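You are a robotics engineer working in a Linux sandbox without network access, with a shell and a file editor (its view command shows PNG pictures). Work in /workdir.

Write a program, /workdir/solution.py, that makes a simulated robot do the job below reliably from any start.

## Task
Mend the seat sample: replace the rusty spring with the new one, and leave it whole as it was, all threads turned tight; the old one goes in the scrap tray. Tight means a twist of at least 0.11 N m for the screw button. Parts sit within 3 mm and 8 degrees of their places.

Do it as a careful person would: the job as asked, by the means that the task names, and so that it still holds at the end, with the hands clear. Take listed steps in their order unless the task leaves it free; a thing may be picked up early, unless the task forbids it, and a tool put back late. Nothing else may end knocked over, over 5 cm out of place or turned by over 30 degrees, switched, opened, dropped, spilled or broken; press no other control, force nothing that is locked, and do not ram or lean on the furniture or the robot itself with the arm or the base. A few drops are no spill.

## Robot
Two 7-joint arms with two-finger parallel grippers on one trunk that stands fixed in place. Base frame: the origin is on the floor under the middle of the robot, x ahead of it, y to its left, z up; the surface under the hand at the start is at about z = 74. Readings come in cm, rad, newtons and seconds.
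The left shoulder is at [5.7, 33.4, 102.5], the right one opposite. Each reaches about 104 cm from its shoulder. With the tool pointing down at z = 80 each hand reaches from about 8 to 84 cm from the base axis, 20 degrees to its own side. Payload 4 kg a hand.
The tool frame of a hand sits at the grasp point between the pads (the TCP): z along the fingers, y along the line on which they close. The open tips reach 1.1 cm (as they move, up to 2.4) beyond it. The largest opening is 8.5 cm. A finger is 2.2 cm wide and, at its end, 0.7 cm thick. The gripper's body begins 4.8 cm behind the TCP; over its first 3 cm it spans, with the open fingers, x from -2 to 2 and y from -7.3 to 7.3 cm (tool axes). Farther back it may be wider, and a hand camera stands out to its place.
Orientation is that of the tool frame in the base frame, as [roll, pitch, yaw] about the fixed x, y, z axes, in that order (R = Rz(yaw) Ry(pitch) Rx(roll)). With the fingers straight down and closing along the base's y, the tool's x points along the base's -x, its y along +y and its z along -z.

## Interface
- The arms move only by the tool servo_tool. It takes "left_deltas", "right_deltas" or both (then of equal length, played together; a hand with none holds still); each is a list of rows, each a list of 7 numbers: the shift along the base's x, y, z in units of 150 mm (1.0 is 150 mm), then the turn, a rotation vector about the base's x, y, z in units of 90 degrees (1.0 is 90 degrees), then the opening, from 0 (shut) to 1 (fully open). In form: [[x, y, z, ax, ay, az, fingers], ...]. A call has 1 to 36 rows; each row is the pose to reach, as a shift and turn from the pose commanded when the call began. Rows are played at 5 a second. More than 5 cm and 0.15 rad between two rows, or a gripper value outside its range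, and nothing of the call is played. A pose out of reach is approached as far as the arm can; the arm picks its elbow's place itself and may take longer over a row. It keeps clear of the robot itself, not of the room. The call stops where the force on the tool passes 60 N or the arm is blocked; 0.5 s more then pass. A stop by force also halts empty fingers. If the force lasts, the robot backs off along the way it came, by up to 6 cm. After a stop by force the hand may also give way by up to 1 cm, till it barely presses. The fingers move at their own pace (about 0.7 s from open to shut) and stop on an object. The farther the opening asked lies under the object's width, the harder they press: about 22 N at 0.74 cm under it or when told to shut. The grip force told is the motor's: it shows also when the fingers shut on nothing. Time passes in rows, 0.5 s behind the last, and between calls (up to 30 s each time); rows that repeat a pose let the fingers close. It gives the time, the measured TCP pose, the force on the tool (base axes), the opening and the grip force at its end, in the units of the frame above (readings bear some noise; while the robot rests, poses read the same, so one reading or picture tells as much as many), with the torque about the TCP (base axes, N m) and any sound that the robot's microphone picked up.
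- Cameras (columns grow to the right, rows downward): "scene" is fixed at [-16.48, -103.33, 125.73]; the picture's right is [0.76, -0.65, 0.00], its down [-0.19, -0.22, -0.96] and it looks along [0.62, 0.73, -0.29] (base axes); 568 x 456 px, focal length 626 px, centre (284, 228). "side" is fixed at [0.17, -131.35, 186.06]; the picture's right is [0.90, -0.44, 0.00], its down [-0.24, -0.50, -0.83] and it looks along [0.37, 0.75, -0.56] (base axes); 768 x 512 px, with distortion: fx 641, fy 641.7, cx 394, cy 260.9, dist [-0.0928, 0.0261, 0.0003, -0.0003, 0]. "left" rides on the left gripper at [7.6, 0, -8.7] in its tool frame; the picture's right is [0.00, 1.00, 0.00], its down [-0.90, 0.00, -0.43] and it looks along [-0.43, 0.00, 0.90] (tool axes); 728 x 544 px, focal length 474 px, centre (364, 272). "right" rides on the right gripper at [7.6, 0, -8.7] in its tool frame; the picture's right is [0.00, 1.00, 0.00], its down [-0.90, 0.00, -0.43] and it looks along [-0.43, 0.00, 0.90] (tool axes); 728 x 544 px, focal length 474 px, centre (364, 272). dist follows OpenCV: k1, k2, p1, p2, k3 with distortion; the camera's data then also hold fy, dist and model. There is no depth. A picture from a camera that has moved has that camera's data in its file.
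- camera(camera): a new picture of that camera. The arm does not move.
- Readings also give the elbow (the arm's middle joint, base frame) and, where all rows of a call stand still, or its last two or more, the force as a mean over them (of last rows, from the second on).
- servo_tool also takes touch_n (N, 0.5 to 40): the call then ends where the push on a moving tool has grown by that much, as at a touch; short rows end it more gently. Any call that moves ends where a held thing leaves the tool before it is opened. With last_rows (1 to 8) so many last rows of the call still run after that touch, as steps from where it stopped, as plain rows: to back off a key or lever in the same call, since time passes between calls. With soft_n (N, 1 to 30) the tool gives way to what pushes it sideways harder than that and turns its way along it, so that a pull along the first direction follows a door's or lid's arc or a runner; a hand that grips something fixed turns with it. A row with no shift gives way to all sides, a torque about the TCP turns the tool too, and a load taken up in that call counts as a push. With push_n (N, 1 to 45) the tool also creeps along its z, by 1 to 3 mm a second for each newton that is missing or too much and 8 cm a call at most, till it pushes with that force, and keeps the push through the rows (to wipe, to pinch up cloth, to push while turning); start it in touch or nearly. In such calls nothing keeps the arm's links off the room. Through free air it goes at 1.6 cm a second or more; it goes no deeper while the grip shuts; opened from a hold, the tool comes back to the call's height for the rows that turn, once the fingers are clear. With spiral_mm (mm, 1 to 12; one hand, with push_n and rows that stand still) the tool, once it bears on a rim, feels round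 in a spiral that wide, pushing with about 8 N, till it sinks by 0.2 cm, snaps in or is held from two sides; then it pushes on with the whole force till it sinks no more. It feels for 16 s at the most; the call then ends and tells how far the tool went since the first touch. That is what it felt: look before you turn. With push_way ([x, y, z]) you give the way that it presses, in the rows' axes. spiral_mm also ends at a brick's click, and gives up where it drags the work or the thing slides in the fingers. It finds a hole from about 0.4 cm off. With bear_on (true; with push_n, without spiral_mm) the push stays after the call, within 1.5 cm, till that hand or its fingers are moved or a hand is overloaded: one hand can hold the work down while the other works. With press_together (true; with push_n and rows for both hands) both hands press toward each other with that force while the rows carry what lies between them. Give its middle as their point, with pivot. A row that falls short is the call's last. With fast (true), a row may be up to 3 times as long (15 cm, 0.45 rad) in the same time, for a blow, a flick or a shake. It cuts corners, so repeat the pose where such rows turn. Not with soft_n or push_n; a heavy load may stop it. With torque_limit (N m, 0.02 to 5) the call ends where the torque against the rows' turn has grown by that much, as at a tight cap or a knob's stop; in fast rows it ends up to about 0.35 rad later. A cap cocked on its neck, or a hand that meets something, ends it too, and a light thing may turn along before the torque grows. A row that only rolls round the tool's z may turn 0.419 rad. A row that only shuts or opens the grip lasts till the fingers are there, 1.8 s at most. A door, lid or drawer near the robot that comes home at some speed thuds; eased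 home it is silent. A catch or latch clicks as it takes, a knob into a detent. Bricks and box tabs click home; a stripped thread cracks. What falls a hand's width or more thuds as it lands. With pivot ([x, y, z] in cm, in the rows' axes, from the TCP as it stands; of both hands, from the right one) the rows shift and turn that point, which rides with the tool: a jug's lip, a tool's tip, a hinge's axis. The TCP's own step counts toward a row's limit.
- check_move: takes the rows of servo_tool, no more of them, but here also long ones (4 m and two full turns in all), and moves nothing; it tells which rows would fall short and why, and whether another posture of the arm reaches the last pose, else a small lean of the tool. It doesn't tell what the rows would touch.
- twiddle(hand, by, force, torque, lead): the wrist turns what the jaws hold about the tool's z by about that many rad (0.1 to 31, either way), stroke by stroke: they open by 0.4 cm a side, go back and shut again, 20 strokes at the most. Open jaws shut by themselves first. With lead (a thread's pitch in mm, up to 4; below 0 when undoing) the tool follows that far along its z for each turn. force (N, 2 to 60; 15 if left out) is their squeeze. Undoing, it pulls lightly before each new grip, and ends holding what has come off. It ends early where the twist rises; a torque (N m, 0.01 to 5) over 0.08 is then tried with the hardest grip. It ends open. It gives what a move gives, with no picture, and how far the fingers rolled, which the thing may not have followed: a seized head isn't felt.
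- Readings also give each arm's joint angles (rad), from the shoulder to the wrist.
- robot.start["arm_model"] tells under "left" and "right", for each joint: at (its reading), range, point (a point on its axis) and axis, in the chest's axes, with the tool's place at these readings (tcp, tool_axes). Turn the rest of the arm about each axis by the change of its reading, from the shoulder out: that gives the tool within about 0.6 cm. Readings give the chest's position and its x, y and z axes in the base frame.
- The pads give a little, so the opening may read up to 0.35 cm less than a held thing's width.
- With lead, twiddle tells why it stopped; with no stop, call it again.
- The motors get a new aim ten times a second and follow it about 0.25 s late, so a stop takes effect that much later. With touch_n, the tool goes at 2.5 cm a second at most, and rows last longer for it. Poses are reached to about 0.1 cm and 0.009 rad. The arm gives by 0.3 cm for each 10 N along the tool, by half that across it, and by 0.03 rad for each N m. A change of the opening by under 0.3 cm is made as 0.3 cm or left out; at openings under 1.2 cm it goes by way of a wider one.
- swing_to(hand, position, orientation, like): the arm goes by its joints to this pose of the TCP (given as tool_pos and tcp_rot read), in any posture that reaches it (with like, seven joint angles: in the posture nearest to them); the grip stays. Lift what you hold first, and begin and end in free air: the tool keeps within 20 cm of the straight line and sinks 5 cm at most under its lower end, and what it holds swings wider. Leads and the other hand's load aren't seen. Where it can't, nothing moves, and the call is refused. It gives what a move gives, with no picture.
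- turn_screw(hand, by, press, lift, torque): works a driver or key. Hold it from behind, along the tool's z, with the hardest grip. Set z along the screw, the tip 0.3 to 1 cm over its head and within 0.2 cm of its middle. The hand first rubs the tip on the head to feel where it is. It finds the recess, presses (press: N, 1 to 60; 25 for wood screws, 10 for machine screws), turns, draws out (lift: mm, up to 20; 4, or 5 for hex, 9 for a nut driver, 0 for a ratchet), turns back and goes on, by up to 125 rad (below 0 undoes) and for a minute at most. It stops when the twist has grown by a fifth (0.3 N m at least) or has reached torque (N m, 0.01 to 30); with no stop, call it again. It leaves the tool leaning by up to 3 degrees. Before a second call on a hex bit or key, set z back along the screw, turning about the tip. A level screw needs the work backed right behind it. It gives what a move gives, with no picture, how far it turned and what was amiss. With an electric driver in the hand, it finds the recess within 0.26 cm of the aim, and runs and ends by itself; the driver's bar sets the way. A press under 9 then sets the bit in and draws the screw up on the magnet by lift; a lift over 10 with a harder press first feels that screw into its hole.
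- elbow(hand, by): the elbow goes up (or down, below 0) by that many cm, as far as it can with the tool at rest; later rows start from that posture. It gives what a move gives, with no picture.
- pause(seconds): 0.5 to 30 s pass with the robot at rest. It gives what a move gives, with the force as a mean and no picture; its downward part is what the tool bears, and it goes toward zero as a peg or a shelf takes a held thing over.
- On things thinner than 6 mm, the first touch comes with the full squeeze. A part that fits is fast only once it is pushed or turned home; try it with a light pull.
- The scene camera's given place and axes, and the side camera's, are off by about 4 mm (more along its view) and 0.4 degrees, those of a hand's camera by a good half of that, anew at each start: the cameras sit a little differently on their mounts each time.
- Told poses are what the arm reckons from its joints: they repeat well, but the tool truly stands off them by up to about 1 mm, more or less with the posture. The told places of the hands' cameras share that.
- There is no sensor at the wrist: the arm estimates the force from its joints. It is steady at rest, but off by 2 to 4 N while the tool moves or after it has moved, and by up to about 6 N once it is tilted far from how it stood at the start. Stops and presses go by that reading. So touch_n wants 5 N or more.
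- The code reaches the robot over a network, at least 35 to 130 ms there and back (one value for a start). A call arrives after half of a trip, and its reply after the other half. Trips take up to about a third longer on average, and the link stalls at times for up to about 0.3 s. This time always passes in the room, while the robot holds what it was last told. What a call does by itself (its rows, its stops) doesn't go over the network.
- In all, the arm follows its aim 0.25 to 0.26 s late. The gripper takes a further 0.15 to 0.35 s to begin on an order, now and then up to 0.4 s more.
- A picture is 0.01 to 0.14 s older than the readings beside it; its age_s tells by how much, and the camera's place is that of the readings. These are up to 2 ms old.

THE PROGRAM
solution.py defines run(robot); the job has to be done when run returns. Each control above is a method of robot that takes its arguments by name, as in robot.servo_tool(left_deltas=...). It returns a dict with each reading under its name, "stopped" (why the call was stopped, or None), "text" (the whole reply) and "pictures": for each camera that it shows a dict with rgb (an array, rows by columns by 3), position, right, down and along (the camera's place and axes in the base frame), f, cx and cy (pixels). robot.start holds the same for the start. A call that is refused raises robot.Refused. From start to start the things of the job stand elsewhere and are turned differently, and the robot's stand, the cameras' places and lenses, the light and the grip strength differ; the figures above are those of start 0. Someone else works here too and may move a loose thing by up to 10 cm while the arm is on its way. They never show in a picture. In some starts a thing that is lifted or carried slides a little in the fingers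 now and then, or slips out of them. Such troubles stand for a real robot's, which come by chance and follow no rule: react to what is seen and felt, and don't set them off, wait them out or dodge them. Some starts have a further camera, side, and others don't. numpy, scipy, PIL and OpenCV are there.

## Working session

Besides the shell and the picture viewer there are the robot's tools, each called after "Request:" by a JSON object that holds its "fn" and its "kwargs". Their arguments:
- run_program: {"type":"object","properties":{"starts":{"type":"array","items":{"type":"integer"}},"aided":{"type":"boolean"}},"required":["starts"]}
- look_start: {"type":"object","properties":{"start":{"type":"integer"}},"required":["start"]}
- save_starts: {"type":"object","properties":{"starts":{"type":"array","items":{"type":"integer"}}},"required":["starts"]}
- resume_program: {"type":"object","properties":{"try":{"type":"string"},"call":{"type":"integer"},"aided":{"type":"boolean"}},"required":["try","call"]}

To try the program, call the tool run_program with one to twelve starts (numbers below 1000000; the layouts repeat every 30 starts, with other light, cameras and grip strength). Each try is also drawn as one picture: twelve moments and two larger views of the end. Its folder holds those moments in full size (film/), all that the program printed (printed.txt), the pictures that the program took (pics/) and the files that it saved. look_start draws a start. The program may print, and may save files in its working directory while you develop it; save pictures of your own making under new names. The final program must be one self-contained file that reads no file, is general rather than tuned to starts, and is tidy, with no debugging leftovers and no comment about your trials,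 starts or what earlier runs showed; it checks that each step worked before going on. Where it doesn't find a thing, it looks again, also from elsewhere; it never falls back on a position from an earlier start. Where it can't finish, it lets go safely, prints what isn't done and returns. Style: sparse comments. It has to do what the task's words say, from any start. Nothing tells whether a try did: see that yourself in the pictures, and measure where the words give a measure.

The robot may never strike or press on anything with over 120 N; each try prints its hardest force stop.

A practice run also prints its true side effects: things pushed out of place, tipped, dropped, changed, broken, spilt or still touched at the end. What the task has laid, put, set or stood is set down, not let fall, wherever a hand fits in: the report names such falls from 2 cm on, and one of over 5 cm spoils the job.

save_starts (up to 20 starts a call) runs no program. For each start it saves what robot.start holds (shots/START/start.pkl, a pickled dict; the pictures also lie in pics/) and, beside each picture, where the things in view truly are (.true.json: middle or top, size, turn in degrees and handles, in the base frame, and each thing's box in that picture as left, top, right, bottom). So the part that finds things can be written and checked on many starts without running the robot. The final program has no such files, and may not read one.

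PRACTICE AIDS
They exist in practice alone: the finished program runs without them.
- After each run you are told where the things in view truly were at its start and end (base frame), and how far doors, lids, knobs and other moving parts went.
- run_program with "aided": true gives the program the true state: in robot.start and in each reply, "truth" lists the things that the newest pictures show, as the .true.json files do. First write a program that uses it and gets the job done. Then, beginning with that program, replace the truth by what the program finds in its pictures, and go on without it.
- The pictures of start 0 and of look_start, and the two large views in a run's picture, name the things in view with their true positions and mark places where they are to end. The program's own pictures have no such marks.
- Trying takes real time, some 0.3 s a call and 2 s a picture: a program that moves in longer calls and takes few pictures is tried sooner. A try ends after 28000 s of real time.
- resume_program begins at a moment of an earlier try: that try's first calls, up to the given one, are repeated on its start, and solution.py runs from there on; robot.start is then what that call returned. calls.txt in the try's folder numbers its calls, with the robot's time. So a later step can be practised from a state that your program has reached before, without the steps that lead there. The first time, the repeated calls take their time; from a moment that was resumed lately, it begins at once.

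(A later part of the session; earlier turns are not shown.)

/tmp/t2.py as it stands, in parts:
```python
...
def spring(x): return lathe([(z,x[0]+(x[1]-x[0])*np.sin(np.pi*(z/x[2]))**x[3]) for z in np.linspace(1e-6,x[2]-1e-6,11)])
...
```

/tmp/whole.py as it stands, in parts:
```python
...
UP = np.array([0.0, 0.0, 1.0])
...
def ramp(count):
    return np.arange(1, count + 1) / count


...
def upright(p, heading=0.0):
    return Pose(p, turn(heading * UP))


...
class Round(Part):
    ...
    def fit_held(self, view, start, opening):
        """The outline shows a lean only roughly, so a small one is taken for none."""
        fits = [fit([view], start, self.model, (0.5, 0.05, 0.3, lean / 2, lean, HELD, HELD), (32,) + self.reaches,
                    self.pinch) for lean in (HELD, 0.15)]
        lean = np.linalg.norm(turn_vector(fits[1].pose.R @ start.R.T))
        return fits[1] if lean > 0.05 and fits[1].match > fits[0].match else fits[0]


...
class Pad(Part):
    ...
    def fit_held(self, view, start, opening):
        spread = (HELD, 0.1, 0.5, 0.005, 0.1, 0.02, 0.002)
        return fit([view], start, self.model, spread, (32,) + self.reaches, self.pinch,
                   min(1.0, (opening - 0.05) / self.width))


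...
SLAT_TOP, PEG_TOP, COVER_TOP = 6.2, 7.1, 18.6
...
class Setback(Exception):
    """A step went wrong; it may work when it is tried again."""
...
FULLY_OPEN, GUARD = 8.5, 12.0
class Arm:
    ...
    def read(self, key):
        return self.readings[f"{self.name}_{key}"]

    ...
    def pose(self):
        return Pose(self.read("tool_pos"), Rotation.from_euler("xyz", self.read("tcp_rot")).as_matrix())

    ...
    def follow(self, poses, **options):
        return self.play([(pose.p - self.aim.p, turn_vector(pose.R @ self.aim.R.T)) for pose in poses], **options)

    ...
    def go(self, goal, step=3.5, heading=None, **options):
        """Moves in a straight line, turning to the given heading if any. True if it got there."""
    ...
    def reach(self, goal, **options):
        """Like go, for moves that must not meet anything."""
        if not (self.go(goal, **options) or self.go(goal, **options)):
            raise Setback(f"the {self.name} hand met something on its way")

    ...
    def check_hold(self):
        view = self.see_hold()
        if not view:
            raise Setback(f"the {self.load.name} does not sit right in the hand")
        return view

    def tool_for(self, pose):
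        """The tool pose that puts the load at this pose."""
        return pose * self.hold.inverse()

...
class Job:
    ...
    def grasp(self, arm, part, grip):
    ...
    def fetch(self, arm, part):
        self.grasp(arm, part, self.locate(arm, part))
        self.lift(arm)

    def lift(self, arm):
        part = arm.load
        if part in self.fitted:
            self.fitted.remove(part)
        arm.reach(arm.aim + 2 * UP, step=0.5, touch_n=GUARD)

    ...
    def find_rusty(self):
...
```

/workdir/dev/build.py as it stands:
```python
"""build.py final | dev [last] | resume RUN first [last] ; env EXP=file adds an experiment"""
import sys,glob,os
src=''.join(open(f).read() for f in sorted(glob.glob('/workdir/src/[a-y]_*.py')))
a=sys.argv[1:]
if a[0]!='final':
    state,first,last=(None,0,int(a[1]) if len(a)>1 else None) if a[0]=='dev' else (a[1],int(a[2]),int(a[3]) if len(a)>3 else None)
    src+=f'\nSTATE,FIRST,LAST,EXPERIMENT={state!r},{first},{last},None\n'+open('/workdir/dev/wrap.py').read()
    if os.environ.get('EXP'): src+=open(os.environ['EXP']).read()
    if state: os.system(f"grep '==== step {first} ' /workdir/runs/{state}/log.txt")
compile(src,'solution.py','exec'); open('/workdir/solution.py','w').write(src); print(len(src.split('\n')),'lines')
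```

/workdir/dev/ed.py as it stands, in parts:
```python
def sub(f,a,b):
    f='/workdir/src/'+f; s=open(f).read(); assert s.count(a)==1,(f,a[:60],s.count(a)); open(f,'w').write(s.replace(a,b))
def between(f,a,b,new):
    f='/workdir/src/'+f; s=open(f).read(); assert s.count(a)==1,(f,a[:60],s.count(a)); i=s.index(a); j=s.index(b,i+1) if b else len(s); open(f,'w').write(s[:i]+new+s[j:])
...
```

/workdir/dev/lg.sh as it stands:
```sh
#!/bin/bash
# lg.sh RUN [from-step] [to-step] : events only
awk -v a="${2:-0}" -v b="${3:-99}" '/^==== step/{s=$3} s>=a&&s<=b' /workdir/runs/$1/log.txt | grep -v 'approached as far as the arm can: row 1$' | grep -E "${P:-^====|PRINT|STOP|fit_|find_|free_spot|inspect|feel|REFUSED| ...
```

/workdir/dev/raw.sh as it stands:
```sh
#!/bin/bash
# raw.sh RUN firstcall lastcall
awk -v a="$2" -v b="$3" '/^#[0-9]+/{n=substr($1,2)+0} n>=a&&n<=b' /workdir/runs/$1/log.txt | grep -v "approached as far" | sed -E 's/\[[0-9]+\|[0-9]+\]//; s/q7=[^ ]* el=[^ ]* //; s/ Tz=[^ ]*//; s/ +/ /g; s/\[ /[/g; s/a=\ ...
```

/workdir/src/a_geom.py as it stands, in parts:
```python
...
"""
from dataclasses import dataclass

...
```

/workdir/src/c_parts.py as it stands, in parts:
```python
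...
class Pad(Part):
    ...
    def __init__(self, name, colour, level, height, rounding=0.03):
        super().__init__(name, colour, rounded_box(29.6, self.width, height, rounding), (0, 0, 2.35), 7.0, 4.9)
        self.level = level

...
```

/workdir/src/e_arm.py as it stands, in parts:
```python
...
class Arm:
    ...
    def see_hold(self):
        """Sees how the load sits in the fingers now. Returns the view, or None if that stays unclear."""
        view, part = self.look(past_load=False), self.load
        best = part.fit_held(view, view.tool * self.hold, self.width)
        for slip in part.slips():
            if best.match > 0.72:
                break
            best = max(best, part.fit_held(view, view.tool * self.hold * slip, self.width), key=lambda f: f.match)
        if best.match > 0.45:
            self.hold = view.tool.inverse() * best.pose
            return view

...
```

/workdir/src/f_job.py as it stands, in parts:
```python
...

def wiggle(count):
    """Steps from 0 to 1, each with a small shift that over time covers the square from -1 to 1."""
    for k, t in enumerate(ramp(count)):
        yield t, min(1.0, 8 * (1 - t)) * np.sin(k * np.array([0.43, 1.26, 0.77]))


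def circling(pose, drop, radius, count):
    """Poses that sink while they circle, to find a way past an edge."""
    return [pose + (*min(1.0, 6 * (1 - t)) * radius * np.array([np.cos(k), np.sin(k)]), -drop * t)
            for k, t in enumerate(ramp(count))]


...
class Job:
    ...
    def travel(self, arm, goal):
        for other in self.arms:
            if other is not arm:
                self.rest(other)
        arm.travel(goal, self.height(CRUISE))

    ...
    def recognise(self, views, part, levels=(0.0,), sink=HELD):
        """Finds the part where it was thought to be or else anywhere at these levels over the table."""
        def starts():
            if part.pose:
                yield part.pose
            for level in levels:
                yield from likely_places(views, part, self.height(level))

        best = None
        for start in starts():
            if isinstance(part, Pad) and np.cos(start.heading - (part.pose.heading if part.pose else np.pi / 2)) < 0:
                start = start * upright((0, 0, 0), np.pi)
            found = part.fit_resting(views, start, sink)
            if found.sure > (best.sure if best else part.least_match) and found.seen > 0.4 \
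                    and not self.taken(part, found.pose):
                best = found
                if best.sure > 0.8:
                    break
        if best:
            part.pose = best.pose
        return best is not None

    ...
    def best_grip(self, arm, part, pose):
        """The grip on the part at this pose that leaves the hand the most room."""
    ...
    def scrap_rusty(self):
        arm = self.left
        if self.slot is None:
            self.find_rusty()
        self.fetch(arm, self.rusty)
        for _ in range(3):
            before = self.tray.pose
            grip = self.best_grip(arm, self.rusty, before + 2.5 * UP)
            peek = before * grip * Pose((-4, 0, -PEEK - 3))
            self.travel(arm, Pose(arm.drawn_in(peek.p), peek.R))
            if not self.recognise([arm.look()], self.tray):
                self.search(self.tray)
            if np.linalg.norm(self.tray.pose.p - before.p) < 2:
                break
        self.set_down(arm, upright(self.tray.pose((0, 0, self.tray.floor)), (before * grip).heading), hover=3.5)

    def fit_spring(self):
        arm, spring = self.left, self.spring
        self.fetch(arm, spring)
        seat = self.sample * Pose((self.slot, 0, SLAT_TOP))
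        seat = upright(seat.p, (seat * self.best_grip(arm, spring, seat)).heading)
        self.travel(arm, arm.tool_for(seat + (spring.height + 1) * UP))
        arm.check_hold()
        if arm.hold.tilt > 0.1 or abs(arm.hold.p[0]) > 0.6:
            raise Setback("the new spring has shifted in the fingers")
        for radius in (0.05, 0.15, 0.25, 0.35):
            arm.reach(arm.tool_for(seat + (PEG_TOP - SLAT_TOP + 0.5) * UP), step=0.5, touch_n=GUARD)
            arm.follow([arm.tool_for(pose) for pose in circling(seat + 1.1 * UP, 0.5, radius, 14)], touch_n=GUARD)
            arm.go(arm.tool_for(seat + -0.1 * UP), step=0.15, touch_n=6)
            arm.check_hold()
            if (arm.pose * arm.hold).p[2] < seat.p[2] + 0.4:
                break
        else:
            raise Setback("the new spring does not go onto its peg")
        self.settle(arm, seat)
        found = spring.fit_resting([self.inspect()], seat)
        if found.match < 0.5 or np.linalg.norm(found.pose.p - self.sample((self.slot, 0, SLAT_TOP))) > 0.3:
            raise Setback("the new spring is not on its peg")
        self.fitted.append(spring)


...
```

View /tmp/m.png

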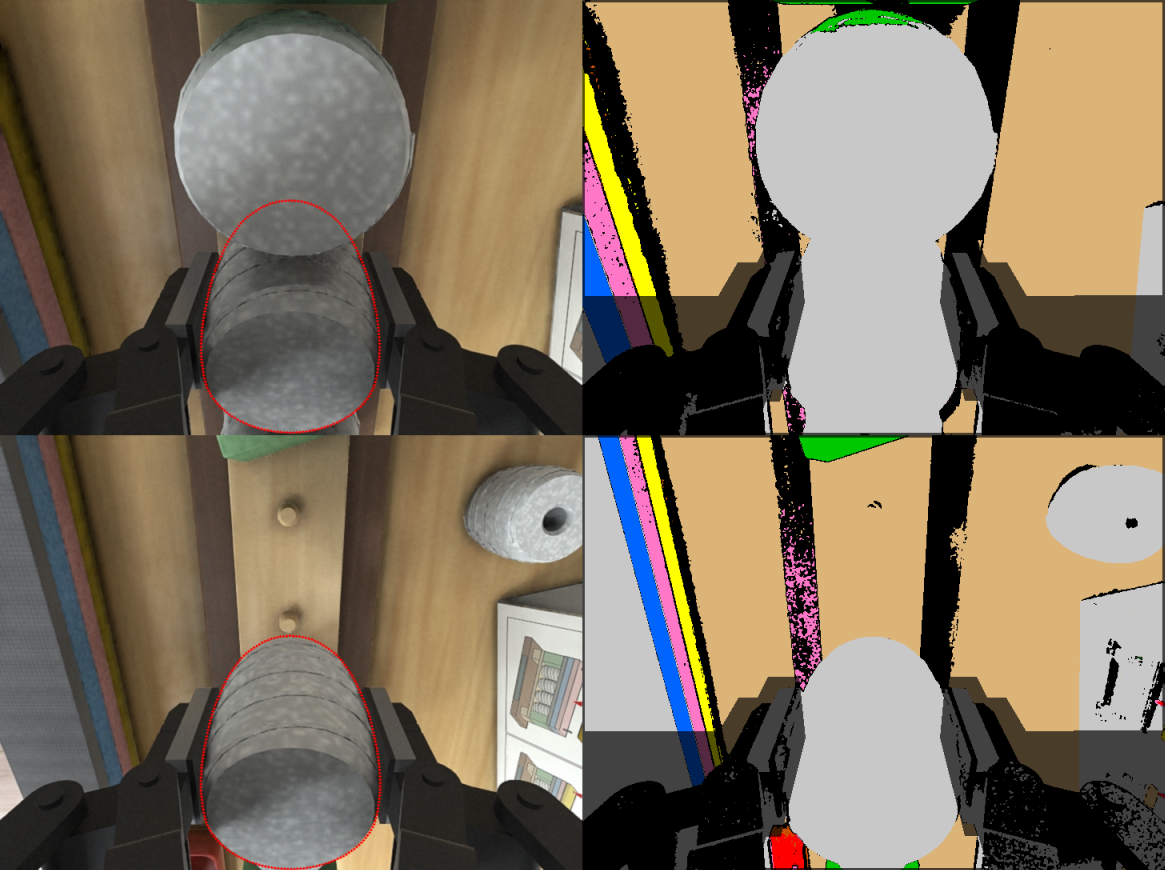

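```bash
cd /workdir; for r in runs/019_* runs/020_*; do echo "== $r"; awk '/^==== step/{s=$3} /^#[0-9]+/{n=substr($1,2)+0} /CHANGED/ && (s<3||s>12||s==7||s==8){print s,n,$0} /not in the hand/{print s,n,$0}' $r/log.txt | sed -E 's/ +/ /g; s/CHANGED//; s/screw //' | cut -c1-90 | head -7; done 2>/dev/null | paste -sd' ' | sed 's/== runs\//\n/g' | cut -c1-420
```

```text
019_start0 
019_start10 
019_start13 9 411 PRINT Trying to put back the felt pad: the felt pad is not in the hand 13 669 H button [0.17 0.05 1.76] tilt 7  
019_start17 11 483 PRINT Trying to put back the soft foam pad: the soft foam pad is not in the hand 
019_start24 
019_start3 9 449 PRINT Trying to put back the felt pad: the felt pad is not in the hand 9 471 PRINT Trying to put back the felt pad: the felt pad is not in the hand 11 593 PRINT Trying to put back the soft foam pad: the soft foam pad is not in the hand 
019_start6 9 414 PRINT Trying to put back the felt pad: the felt pad is not in the hand 
019_start9 2 190 H button [0.18 0.04 1.48] tilt 6  
020_start0 
020_start13 
020_start17 
020_start3 
020_start6 
020_start9
```

```bash
cd /workdir; for r in runs/019_* runs/020_*; do echo -n "$r: "; grep -h "fit_resting new spring" $r/log.txt | awk '{print}' | sed -E 's/.*spring \[ *([^ ]+) +([^ ]+).*m=([^/]*).*/\1,\2:\3/' | awk -F: '$2>0.85{printf "%s ",$1}' | cut -c1-90; echo; done | grep -v '^$'
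```

```text
runs/019_start0: 57.73,32.72 58.11,32.84 58.1,32.87 60.61,11.39 
runs/019_start10: 56.85,36.79 57.06,36.94 57.08,36.96 
runs/019_start13: 37.65,14.28 37.67,14.15 37.68,14.18 55.54,11.18 
runs/019_start17: 49.91,29.24 50.07,29.25 50.07,29.3 60.64,11.29 
runs/019_start24: 46.76,14.15 46.96,14.03 46.98,14.03 60.61,11.13 
runs/019_start3: 48.75,10.34 48.78,10.35 60.33,11.04 
runs/019_start6: 75.97,30.21 75.89,30.45 75.94,30.42 65.51,20.94 
runs/019_start9: 48.,7.52 48.25,7.4 48.22,7.38 60.78,11.3 
runs/020_start0: 57.72,32.72 58.01,32.73 58.02,32.76 60.46,11.01 
runs/020_start13: 37.64,14.27 37.57,14.18 37.61,14.2 55.47,10.99 
runs/020_start17: 49.92,29.22 49.95,29.21 49.97,29.25 74.,24. 74.05,24.03 74.01,24.09 60.5,11.21 
runs/020_start3: 48.74,10.36 48.85,10.25 60.47,11.19 
runs/020_start6: 76.,30.32 76.13,30.3 76.06,30.36 
runs/020_start9: 47.99,7.52 48.05,7.4 48.08,7.37 60.47,11.3 
```

```bash
cd /workdir; for s in 0 3; do n=$(awk '/^#[0-9]+/{n=substr($1,2)+0} /met something/{print n; exit}' runs/020_start$s/log.txt); V='XXX' bash dev/raw.sh 020_start$s $((n-6)) $((n+1)) | cut -c1-200; done
```

```text
#445 pic left
 fit_resting rusty spring [60.5 11.21 80.18] h=90.02 tilt=0.00 moved=[-0.01 -0.03 0. ] m=0.79/0.70 s=1.00
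 fit_resting rusty spring [60.12 8.83 73.98] h=0.00 tilt=0.00 moved=[-0.38 0.33 0. ] m=0.36/0.29 s=1.00
 fit_resting rusty spring [51.18 -10.44 73.98] h=0.00 tilt=0.00 moved=[-0.32 0.06 0. ] m=0.04/0.00 s=0.79
 fit_resting rusty spring [60.5 11.21 80.18] h=0.00 tilt=0.00 moved=[-0. 0.71 0. ] m=0.79/0.71 s=1.00
#446 l n=1 d=[0. 0. 0.] o=6.8 -> [60.48 11.25 94.04] h=1.57 F=[-0.4, -0.6, -0.4] w=6.99 gf=0.1 
#447 l n=2 d=[-0.02 0.01 5.47] o=6.8 -> [60.52 11.36 99.43] h=1.57 F=[1.0, -1.0, -1.8] w=6.99 gf=0.1 
#448 l n=13 d=[0. -0.08 0.01] a=[0. 0. -1.57] o=6.8 -> [60.55 11.15 99.5 ] h=-0.00 F=[0.7, -0.3, -0.5] w=6.99 gf=0.0 
#449 l n=3 d=[-0.02 0.02 -8.66] o=6.8 -> [60.47 11.18 90.83] h=0.00 F=[0.1, -1.3, -0.3] w=6.99 gf=0.0 
#450 l n=14 d=[0.01 0.01 -6.85] o=6.8 {t12.0} -> [60.52 11.1 87.86] h=0.00 F=[-0.2, -1.0, 3.3] w=6.76 gf=0.6 STOP
 ~ stopped in row 9 (left hand): the force on the tool changed by as much as was asked
#451 l n=8 d=[-0.02 0.11 -3.88] o=6.8 {t12.0} -> [60.5 11.11 87.82] h=-0.00 F=[0.2, -1.3, 0.1] w=7.25 gf=0.1 STOP
 ~ stopped in row 4 (left hand): the force on the tool changed by as much as was asked
PRINT Trying to scrap the rusty spring: the left hand met something on its way
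#452 l n=4 d=[0. 0. 11.66] o=6.8 -> [60.47 11.25 99.47] h=0.00 F=[0.2, 0.5, -1.2] w=6.85 gf=0.1 
#471 pic left
 fit_resting rusty spring [60.47 11.24 80.17] h=90.11 tilt=0.00 moved=[-0. 0.03 -0. ] m=0.81/0.71 s=1.00
 fit_resting rusty spring [61.24 8.7 73.97] h=-0.00 tilt=0.00 moved=[0.74 0.2 0. ] m=0.48/0.45 s=1.00
 fit_resting rusty spring [60.47 11.24 80.17] h=0.00 tilt=0.00 moved=[-0.03 0.74 -0. ] m=0.81/0.71 s=1.00
#472 l n=1 d=[0. 0. 0.] o=6.8 -> [60.51 11.2 93.97] h=1.57 F=[-0.7, -1.2, 0.8] w=6.98 gf=0.1 
#473 l n=2 d=[0.02 -0. 5.49] o=6.8 -> [60.53 11.21 99.53] h=1.58 F=[-0.2, -0.7, -0.4] w=6.98 gf=0.1 
#474 l n=13 d=[-0.05 0.04 -0.02] a=[-0. -0. -1.57] o=6.8 -> [60.5 11.27 99.45] h=0.00 F=[-0.7, -0.9, 1.5] w=6.98 gf=0.3 
#475 l n=3 d=[-0.01 -0.01 -8.65] o=6.8 -> [60.46 11.24 90.82] h=0.00 F=[-0.8, -1.6, 0.5] w=6.98 gf=0.0 
#476 l n=14 d=[0. 0. -6.85] o=6.8 {t12.0} -> [60.46 11.21 87.81] h=0.00 F=[-1.5, 0.1, 3.0] w=6.75 gf=1.3 STOP
 ~ stopped in row 9 (left hand): the force on the tool changed by as much as was asked
#477 l n=8 d=[0.01 0.03 -3.84] o=6.8 {t12.0} -> [60.47 11.23 87.81] h=0.00 F=[-1.8, -1.5, 3.1] w=6.75 gf=0.1 STOP
 ~ stopped in row 3 (left hand): the force on the tool changed by as much as was asked
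PRINT Trying to scrap the rusty spring: the left hand met something on its way
#478 l n=4 d=[0. 0. 11.66] o=6.8 -> [60.48 11.28 99.39] h=0.00 F=[-1.0, -2.6, 0.1] w=6.83 gf=0.1 
```

```bash
cd /workdir; W=200 V='^#[0-9]+ pic|T spring|T rusty|fit_resting|find_rod|hangs' bash dev/raw.sh 020_start17 364 392 | cut -c1-175
```

```text
#364 l n=1 d=[0. 0. 0.] o=0.0 -> [60.47 21.39 94.24] h=1.58 F=[0.7, -1.4, -0.3] w=0.59 gf=40.5 
#365 l n=1 d=[0. 0. 0.] o=0.0 -> [60.47 21.39 94.24] h=1.58 F=[1.0, -1.4, -0.3] w=0.59 gf=40.3 
#366 l n=1 d=[0. 0. 0.] o=0.0 -> [60.47 21.39 94.24] h=1.58 F=[0.3, -1.3, -0.2] w=0.59 gf=40.4 
#367 l n=1 d=[0. 0. 0.] o=3.0 -> [60.47 21.39 94.24] h=1.58 F=[0.2, -1.3, -0.3] w=3.0 gf=0.0 
#368 l n=1 d=[0.03 -0.02 2.48] o=3.0 -> [60.47 21.42 96.76] h=1.58 F=[0.1, -0.1, -1.1] w=3.0 gf=0.0 
FEEL sample [60.54 8.56 73.92] 1.5736 near y 0.033 far y 0.064 x None pts [60.47 21.39 92.64] [60.51 -4.24 92.63]
#369 l n=1 d=[0. 0. 0.] o=7.0 -> [60.53 21.36 96.66] h=1.58 F=[-0.4, -0.4, -1.3] w=7.0 gf=0.1 
 inspect [60.49 8.56 73.92] h=90.09 tilt=0.00
#370 l n=1 d=[0.02 -0.01 2.71] o=7.0 -> [60.52 21.37 99.37] h=1.58 F=[0.1, -0.5, -1.8] w=7.0 gf=0.0 
#371 l n=4 d=[0. -12.86 0.01] o=7.0 -> [60.53 8.43 99.38] h=1.57 F=[-0.6, -1.2, -0.7] w=7.0 gf=0.1 
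#372 l n=3 d=[-0. 0.02 -8.74] o=7.0 -> [60.56 8.51 90.67] h=1.57 F=[-0.5, -1.5, -0.3] w=7.0 gf=0.0 
#373 l n=5 d=[-0.01 -0. -2.2 ] o=7.0 {t12.0} -> [60.53 8.48 88.39] h=1.57 F=[0.1, -1.2, 0.2] w=7.0 gf=0.0 
 fit_between felt [60.52 8.5 86.12] h=90.03 tilt=0.00 moved=[-0.01 -0. -0. ] m=0.99
#375 l n=1 d=[-0.01 0.01 0.02] o=7.0 -> [60.54 8.48 88.43] h=1.57 F=[0.0, -1.3, 0.2] w=7.0 gf=0.2 
#376 l n=1 d=[0. 0. 0.] o=4.9 -> [60.54 8.44 88.56] h=1.58 F=[-0.2, -1.4, 1.7] w=5.04 gf=4.2 
 H felt [0.06 -0.05 1.76] tilt 0 
#377 l pause {'seconds': 0.5} -> [60.54 8.44 88.56] h=1.58 F=[-0.2, -1.5, 1.9] w=5.04 gf=4.1 
#378 l n=1 d=[0. 0. 0.] o=4.9 -> [60.54 8.44 88.56] h=1.58 F=[-0.3, -1.4, 2.0] w=5.04 gf=4.0 
#379 l n=3 d=[-0.04 0.1 0.81] o=4.9 {t12.0} -> [60.45 8.56 89.21] h=1.58 F=[-0.2, -3.7, -3.9] w=5.01 gf=3.7 
 T felt (60.4, 8.6, 87.4) -90.0 0 86.8
 fit_held felt hold=[-0. -0.01 2.5 ] rot=[0. -0. 0.29] world=[60.45 8.56 86.71] h=90.00 tilt=0.09 m=0.89 s=0.33
 ease felt to 13.06 size 0.0 lag [-0.27 -0.27] slip 0.15 pitch -0.0 gf 3.7
#381 l n=3 d=[0.02 0. 1.04] o=4.9 {t12.0} -> [60.46 8.49 90.37] h=1.57 F=[-0.2, -3.5, -4.0] w=5.01 gf=3.0 
 H felt [0.02 0.05 1.77] tilt 4 CHANGED
 T felt (60.5, 8.5, 88.6) -90.0 4 86.8
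 fit_held felt hold=[0.04 -0. 2.59] rot=[-0.01 4.16 0.11] world=[60.45 8.52 87.78] h=90.00 tilt=3.88 m=0.98 s=0.35
 ease felt to 13.91 size 0.0 lag [0.82 -0.91] slip 0.24 pitch 4.2 gf 3.0
#383 l n=18 d=[0.01 0.17 0.07] a=[-0.07 -0. -0. ] o=4.9 {t12.0} -> [60.53 8.68 90.38] h=1.57 F=[-1.3, -2.8, -2.8] w=5.01 gf=3.6 
 fit_held felt hold=[0.08 -0. 2.59] rot=[-0.01 7.69 0.1 ] world=[60.52 8.58 87.79] h=90.00 tilt=3.69 m=0.98 s=0.36
 ease felt to 13.91 size 0.07 lag [0.78 -0.86] slip 0.25 pitch 7.7 gf 3.6
#385 l n=30 d=[-0.01 0.13 0. ] a=[-0.06 -0. 0. ] o=4.9 {t12.0} -> [60.52 8.86 90.44] h=1.58 F=[-1.5, -1.4, -2.0] w=5.01 gf=3.7 
 T felt (60.5, 8.5, 88.6) -90.0 3 87.1
 fit_held felt hold=[0.12 0. 2.61] rot=[-0.01 10.88 0.26] world=[60.5 8.62 87.84] h=90.06 tilt=3.12 m=1.00 s=0.40
 ease felt to 13.91 size 0.12 lag [0.7 -0.68] slip 0.27 pitch 10.9 gf 3.7
#387 l n=36 d=[-0.01 0.1 -0. ] a=[-0.06 -0. 0. ] o=4.9 {t12.0} -> [60.52 8.98 90.37] h=1.57 F=[0.2, -1.3, -1.8] w=5.01 gf=4.0 
 T felt (60.5, 8.6, 88.5) -90.0 2 87.3
 fit_held felt hold=[0.15 0.01 2.66] rot=[-0.02 13.06 0.13] world=[60.51 8.62 87.73] h=89.97 tilt=2.20 m=0.96 s=0.41
 ease felt to 13.91 size 0.2 lag [0.39 -0.58] slip 0.32 pitch 13.1 gf 4.0
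PRINT Trying to take off the felt: the felt sticks on the rods
#389 l n=3 d=[-0.01 0.07 -1.26] a=[-0.04 -0. -0. ] o=4.9 {t12.0} -> [60.56 9.11 89.08] h=1.57 F=[0.1, -1.9, -1.0] w=5.01 gf=3.6 
 H felt [-0.1 -0.06 1.85] tilt 0 CHANGED
#390 l n=4 d=[-0.02 -0.03 -0.48] o=4.9 {t6} -> [60.44 9.08 88.67] h=1.57 F=[-0.1, -1.3, -0.9] w=5.01 gf=3.4 
#391 l n=1 d=[0. 0. 0.] o=7.0 -> [60.44 9.08 88.67] h=1.57 F=[-0.1, -1.3, -0.4] w=7.0 gf=0.1 
#392 l n=1 d=[0. 0. 2.2] o=7.0 -> [60.44 9.07 90.84] h=1.57 F=[-1.0, -0.5, -2.3] w=7.0 gf=0.1 
```

```bash
cd /workdir; W=200 P='PRINT|STOP|  T cover|  H |fit_(resting|held|between) cover|inspect|find_rod|FEEL' bash dev/lg.sh 020_start17 12 12 | sed -E 's/ +/ /g; s/pts.*//' | cut -c1-150 | head -34
```

```text
 fit_resting cover pad [44.96 7.85 73.92] h=89.74 tilt=0.00 moved=[-0.02 -0.02 -0. ] m=0.99/0.99 s=1.00
 fit_between cover pad [45.02 7.85 73.92] h=89.71 tilt=0.00 moved=[ 0.06 -0. 0. ] m=0.97
 H cover pad [0.06 0.02 1.44] tilt 0 
 T cover pad (60.4, 8.6, 96.2) -90.0 0 95.2
 fit_held cover pad hold=[0. 0. 2.4] rot=[-0. 0.05 -0.11] world=[60.49 8.55 95.33] h=90.12 tilt=0.10 m=0.96 s=0.30
 T cover pad (60.5, 8.6, 93.8) -90.0 0 92.8
 fit_held cover pad hold=[0. 0. 2.4] rot=[-0. 0.09 -0.11] world=[60.49 8.59 92.81] h=90.12 tilt=0.21 m=0.92 s=0.30
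 T cover pad (60.5, 8.6, 93.5) -90.0 0 92.5
 fit_held cover pad hold=[0. 0. 2.4] rot=[-0. 0.1 -0.11] world=[60.5 8.59 92.5 ] h=90.12 tilt=0.16 m=0.94 s=0.30
 T cover pad (60.5, 8.6, 93.1) -90.0 0 92.2
 fit_held cover pad hold=[0. 0. 2.4] rot=[ 0. 0.21 -0.13] world=[60.57 8.6 92.1 ] h=90.26 tilt=0.37 m=0.98 s=0.30
 T cover pad (60.6, 8.6, 93.1) -90.0 0 92.2
 fit_held cover pad hold=[ 0. -0. 2.39] rot=[ 0. 0.32 -0.14] world=[60.57 8.6 92.1 ] h=90.27 tilt=0.22 m=0.95 s=0.30
 fit_held cover pad hold=[ 0. -0. 2.39] rot=[ 0. 0.29 -0.14] world=[60.59 8.6 92.1 ] h=90.16 tilt=0.34 m=0.95 s=0.30
 fit_held cover pad hold=[0. 0. 2.39] rot=[ 0. 0.2 -0.11] world=[60.6 8.6 92.09] h=90.12 tilt=0.38 m=0.98 s=0.30
PRINT Trying to put back the cover pad: the cover pad sticks on the rods
 fit_held cover pad hold=[0. 0. 2.39] rot=[ 0. 0.25 -0.12] world=[60.58 8.6 92.09] h=90.13 tilt=0.18 m=0.98 s=0.30
 T cover pad (60.4, 8.6, 93.2) -90.0 1 92.2
 fit_held cover pad hold=[0. 0.01 2.39] rot=[ 0. 0.2 -0.12] world=[60.35 8.58 92.24] h=90.01 tilt=0.78 m=0.98 s=0.30
 T cover pad (45.0, 8.0, 76.9) -90.0 1 75.8
 fit_held cover pad hold=[0.01 0.01 2.41] rot=[ 0. 0.6 -0.2] world=[45.02 7.95 75.87] h=90.33 tilt=0.72 m=1.00 s=0.30
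 T cover pad (45.0, 8.0, 74.9) -90.0 0 74.0
 fit_resting cover pad [45.03 8. 73.92] h=89.99 tilt=0.00 moved=[ 0.03 0. -0. ] m=0.96/0.87 s=1.00
 fit_resting cover pad [44.99 8.03 73.92] h=89.98 tilt=0.00 moved=[-0.04 0.03 -0. ] m=0.98/0.91 s=1.00
 fit_between cover pad [45.02 8.03 73.92] h=89.96 tilt=0.00 moved=[ 0.04 -0. 0. ] m=0.98
 H cover pad [-0.02 0.02 1.32] tilt 0 
 T cover pad (60.5, 8.6, 96.4) -90.0 0 95.5
 fit_held cover pad hold=[-0. 0. 2.3] rot=[-0. -0.07 0.43] world=[60.5 8.63 95.38] h=89.46 tilt=0.16 m=0.99 s=0.30
 fit_held cover pad hold=[0. 0. 2.29] rot=[-0. 0.01 0.4 ] world=[60.53 8.66 92.75] h=90.29 tilt=0.09 m=0.98 s=0.30
 T cover pad (60.5, 8.6, 93.2) -90.0 0 92.3
 fit_held cover pad hold=[0. 0. 2.29] rot=[-0. 0.05 0.39] world=[60.53 8.65 92.25] h=90.30 tilt=0.19 m=0.97 s=0.29
 T cover pad (60.5, 8.6, 92.7) -90.0 0 91.7
 fit_held cover pad hold=[0. 0. 2.29] rot=[-0. 0.05 0.39] world=[60.49 8.64 91.73] h=90.31 tilt=0.18 m=0.98 s=0.29
 T cover pad (60.5, 8.6, 92.2) -90.0 0 91.2
```

```bash
cd /workdir; cat dev/ed.py; cp -r src /tmp/src_ctx6; cat > /tmp/p.py <<'E'
exec(open('dev/ed.py').read())
sub(F,'''            if isinstance(part, Pad) and np.cos(start.heading - (part.pose.heading if part.pose else np.pi / 2)) < 0:
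                start = start * upright((0, 0, 0), np.pi)
''','''            heading = part.pose.heading if part.pose else np.pi / 2
            if isinstance(part, Round):
                start = upright(start.p, heading)
            elif np.cos(start.heading - heading) < 0:
                start = start * upright((0, 0, 0), np.pi)
''')
sub(E,'''            best = max(best, part.fit_held(view, view.tool * self.hold * slip, self.width), key=lambda f: f.match)
''','''            slipped = part.fit_held(view, view.tool * self.hold * slip, self.width)
            if slipped.match > max(0.72, best.match + 0.15):
                best = slipped
''')
sub(C,'(0, 0, 2.35), 7.0, 4.9)','(0, 0, 2.35), 7.0, 4.7)')
between(F,'''        seat = upright(seat.p, (seat * self.best_grip(arm, spring, seat)).heading)
''','''            if (arm.pose * arm.hold).p[2] < seat.p[2] + 0.4:''','''        for radius in (0.05, 0.15, 0.25, 0.35):
            self.travel(arm, arm.tool_for(seat + (spring.height + 1) * UP))
            arm.check_hold()
            if arm.hold.tilt > 0.1 or abs(arm.hold.p[0]) > 0.6:
                raise Setback("the new spring has shifted in the fingers")
            arm.reach(arm.tool_for(seat + (PEG_TOP - SLAT_TOP + 0.5) * UP), step=0.5, touch_n=GUARD)
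            arm.follow([arm.tool_for(pose) for pose in circling(seat + 1.1 * UP, 0.5, radius, 14)], touch_n=GUARD)
            arm.go(arm.tool_for(seat + -0.1 * UP), step=0.15, touch_n=6)
''')
sub(F,'''def wiggle(count):
    """Steps from 0 to 1, each with a small shift that over time covers the square from -1 to 1."""
    for k, t in enumerate(ramp(count)):
        yield t, min(1.0, 8 * (1 - t)) * np.sin(k * np.array([0.43, 1.26, 0.77]))
''','''def wiggle(count, clock=itertools.count()):
    """Steps from 0 to 1, each with a small shift that over time covers the cube from -1 to 1."""
    for t in ramp(count):
        yield t, min(1.0, 8 * t, 8 * (1 - t)) * np.sin(next(clock) * np.array([0.43, 1.26, 0.77]))
''')
sub(A,'from dataclasses','import itertools\nfrom dataclasses')
E
python3 /tmp/p.py; sed -n '/def fit_spring/,$p' src/f_job.py
```

```text
def sub(f,a,b):
    f='/workdir/src/'+f; s=open(f).read(); assert s.count(a)==1,(f,a[:60],s.count(a)); open(f,'w').write(s.replace(a,b))
def between(f,a,b,new):
    f='/workdir/src/'+f; s=open(f).read(); assert s.count(a)==1,(f,a[:60],s.count(a)); i=s.index(a); j=s.index(b,i+1) if b else len(s); open(f,'w').write(s[:i]+new+s[j:])
A,B,C,D,E,F='a_geom.py','b_see.py','c_parts.py','d_map.py','e_arm.py','f_job.py'
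    def fit_spring(self):
        arm, spring = self.left, self.spring
        self.fetch(arm, spring)
        seat = self.sample * Pose((self.slot, 0, SLAT_TOP))
        for radius in (0.05, 0.15, 0.25, 0.35):
            self.travel(arm, arm.tool_for(seat + (spring.height + 1) * UP))
            arm.check_hold()
            if arm.hold.tilt > 0.1 or abs(arm.hold.p[0]) > 0.6:
                raise Setback("the new spring has shifted in the fingers")
            arm.reach(arm.tool_for(seat + (PEG_TOP - SLAT_TOP + 0.5) * UP), step=0.5, touch_n=GUARD)
            arm.follow([arm.tool_for(pose) for pose in circling(seat + 1.1 * UP, 0.5, radius, 14)], touch_n=GUARD)
            arm.go(arm.tool_for(seat + -0.1 * UP), step=0.15, touch_n=6)
            if (arm.pose * arm.hold).p[2] < seat.p[2] + 0.4:
                break
        else:
            raise Setback("the new spring does not go onto its peg")
        self.settle(arm, seat)
        found = spring.fit_resting([self.inspect()], seat)
        if found.match < 0.5 or np.linalg.norm(found.pose.p - self.sample((self.slot, 0, SLAT_TOP))) > 0.3:
            raise Setback("the new spring is not on its peg")
        self.fitted.append(spring)


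def run(robot):
    Job(robot).work()
```

```bash
cd /workdir; cat > /tmp/p.py <<'E'
exec(open('dev/ed.py').read())
sub(F,'''        if self.slot is None:
            self.find_rusty()
        self.fetch(arm, self.rusty)
''','''        if self.rusty in self.fitted:
            self.find_rusty()
            self.grasp(arm, self.rusty, self.best_grip(arm, self.rusty, self.rusty.pose))
            self.lift(arm)
        else:
            self.fetch(arm, self.rusty)
''')
E
python3 /tmp/p.py; python3 dev/build.py dev; time python3 dev/mock.py 1 | tail -5;  python3 dev/mock.py 18 | tail -3
```

```text
1494 lines
mock done 933 880
mock done 814 905
real	0m10.636s
user	0m10.208s
sys	0m0.327s
```

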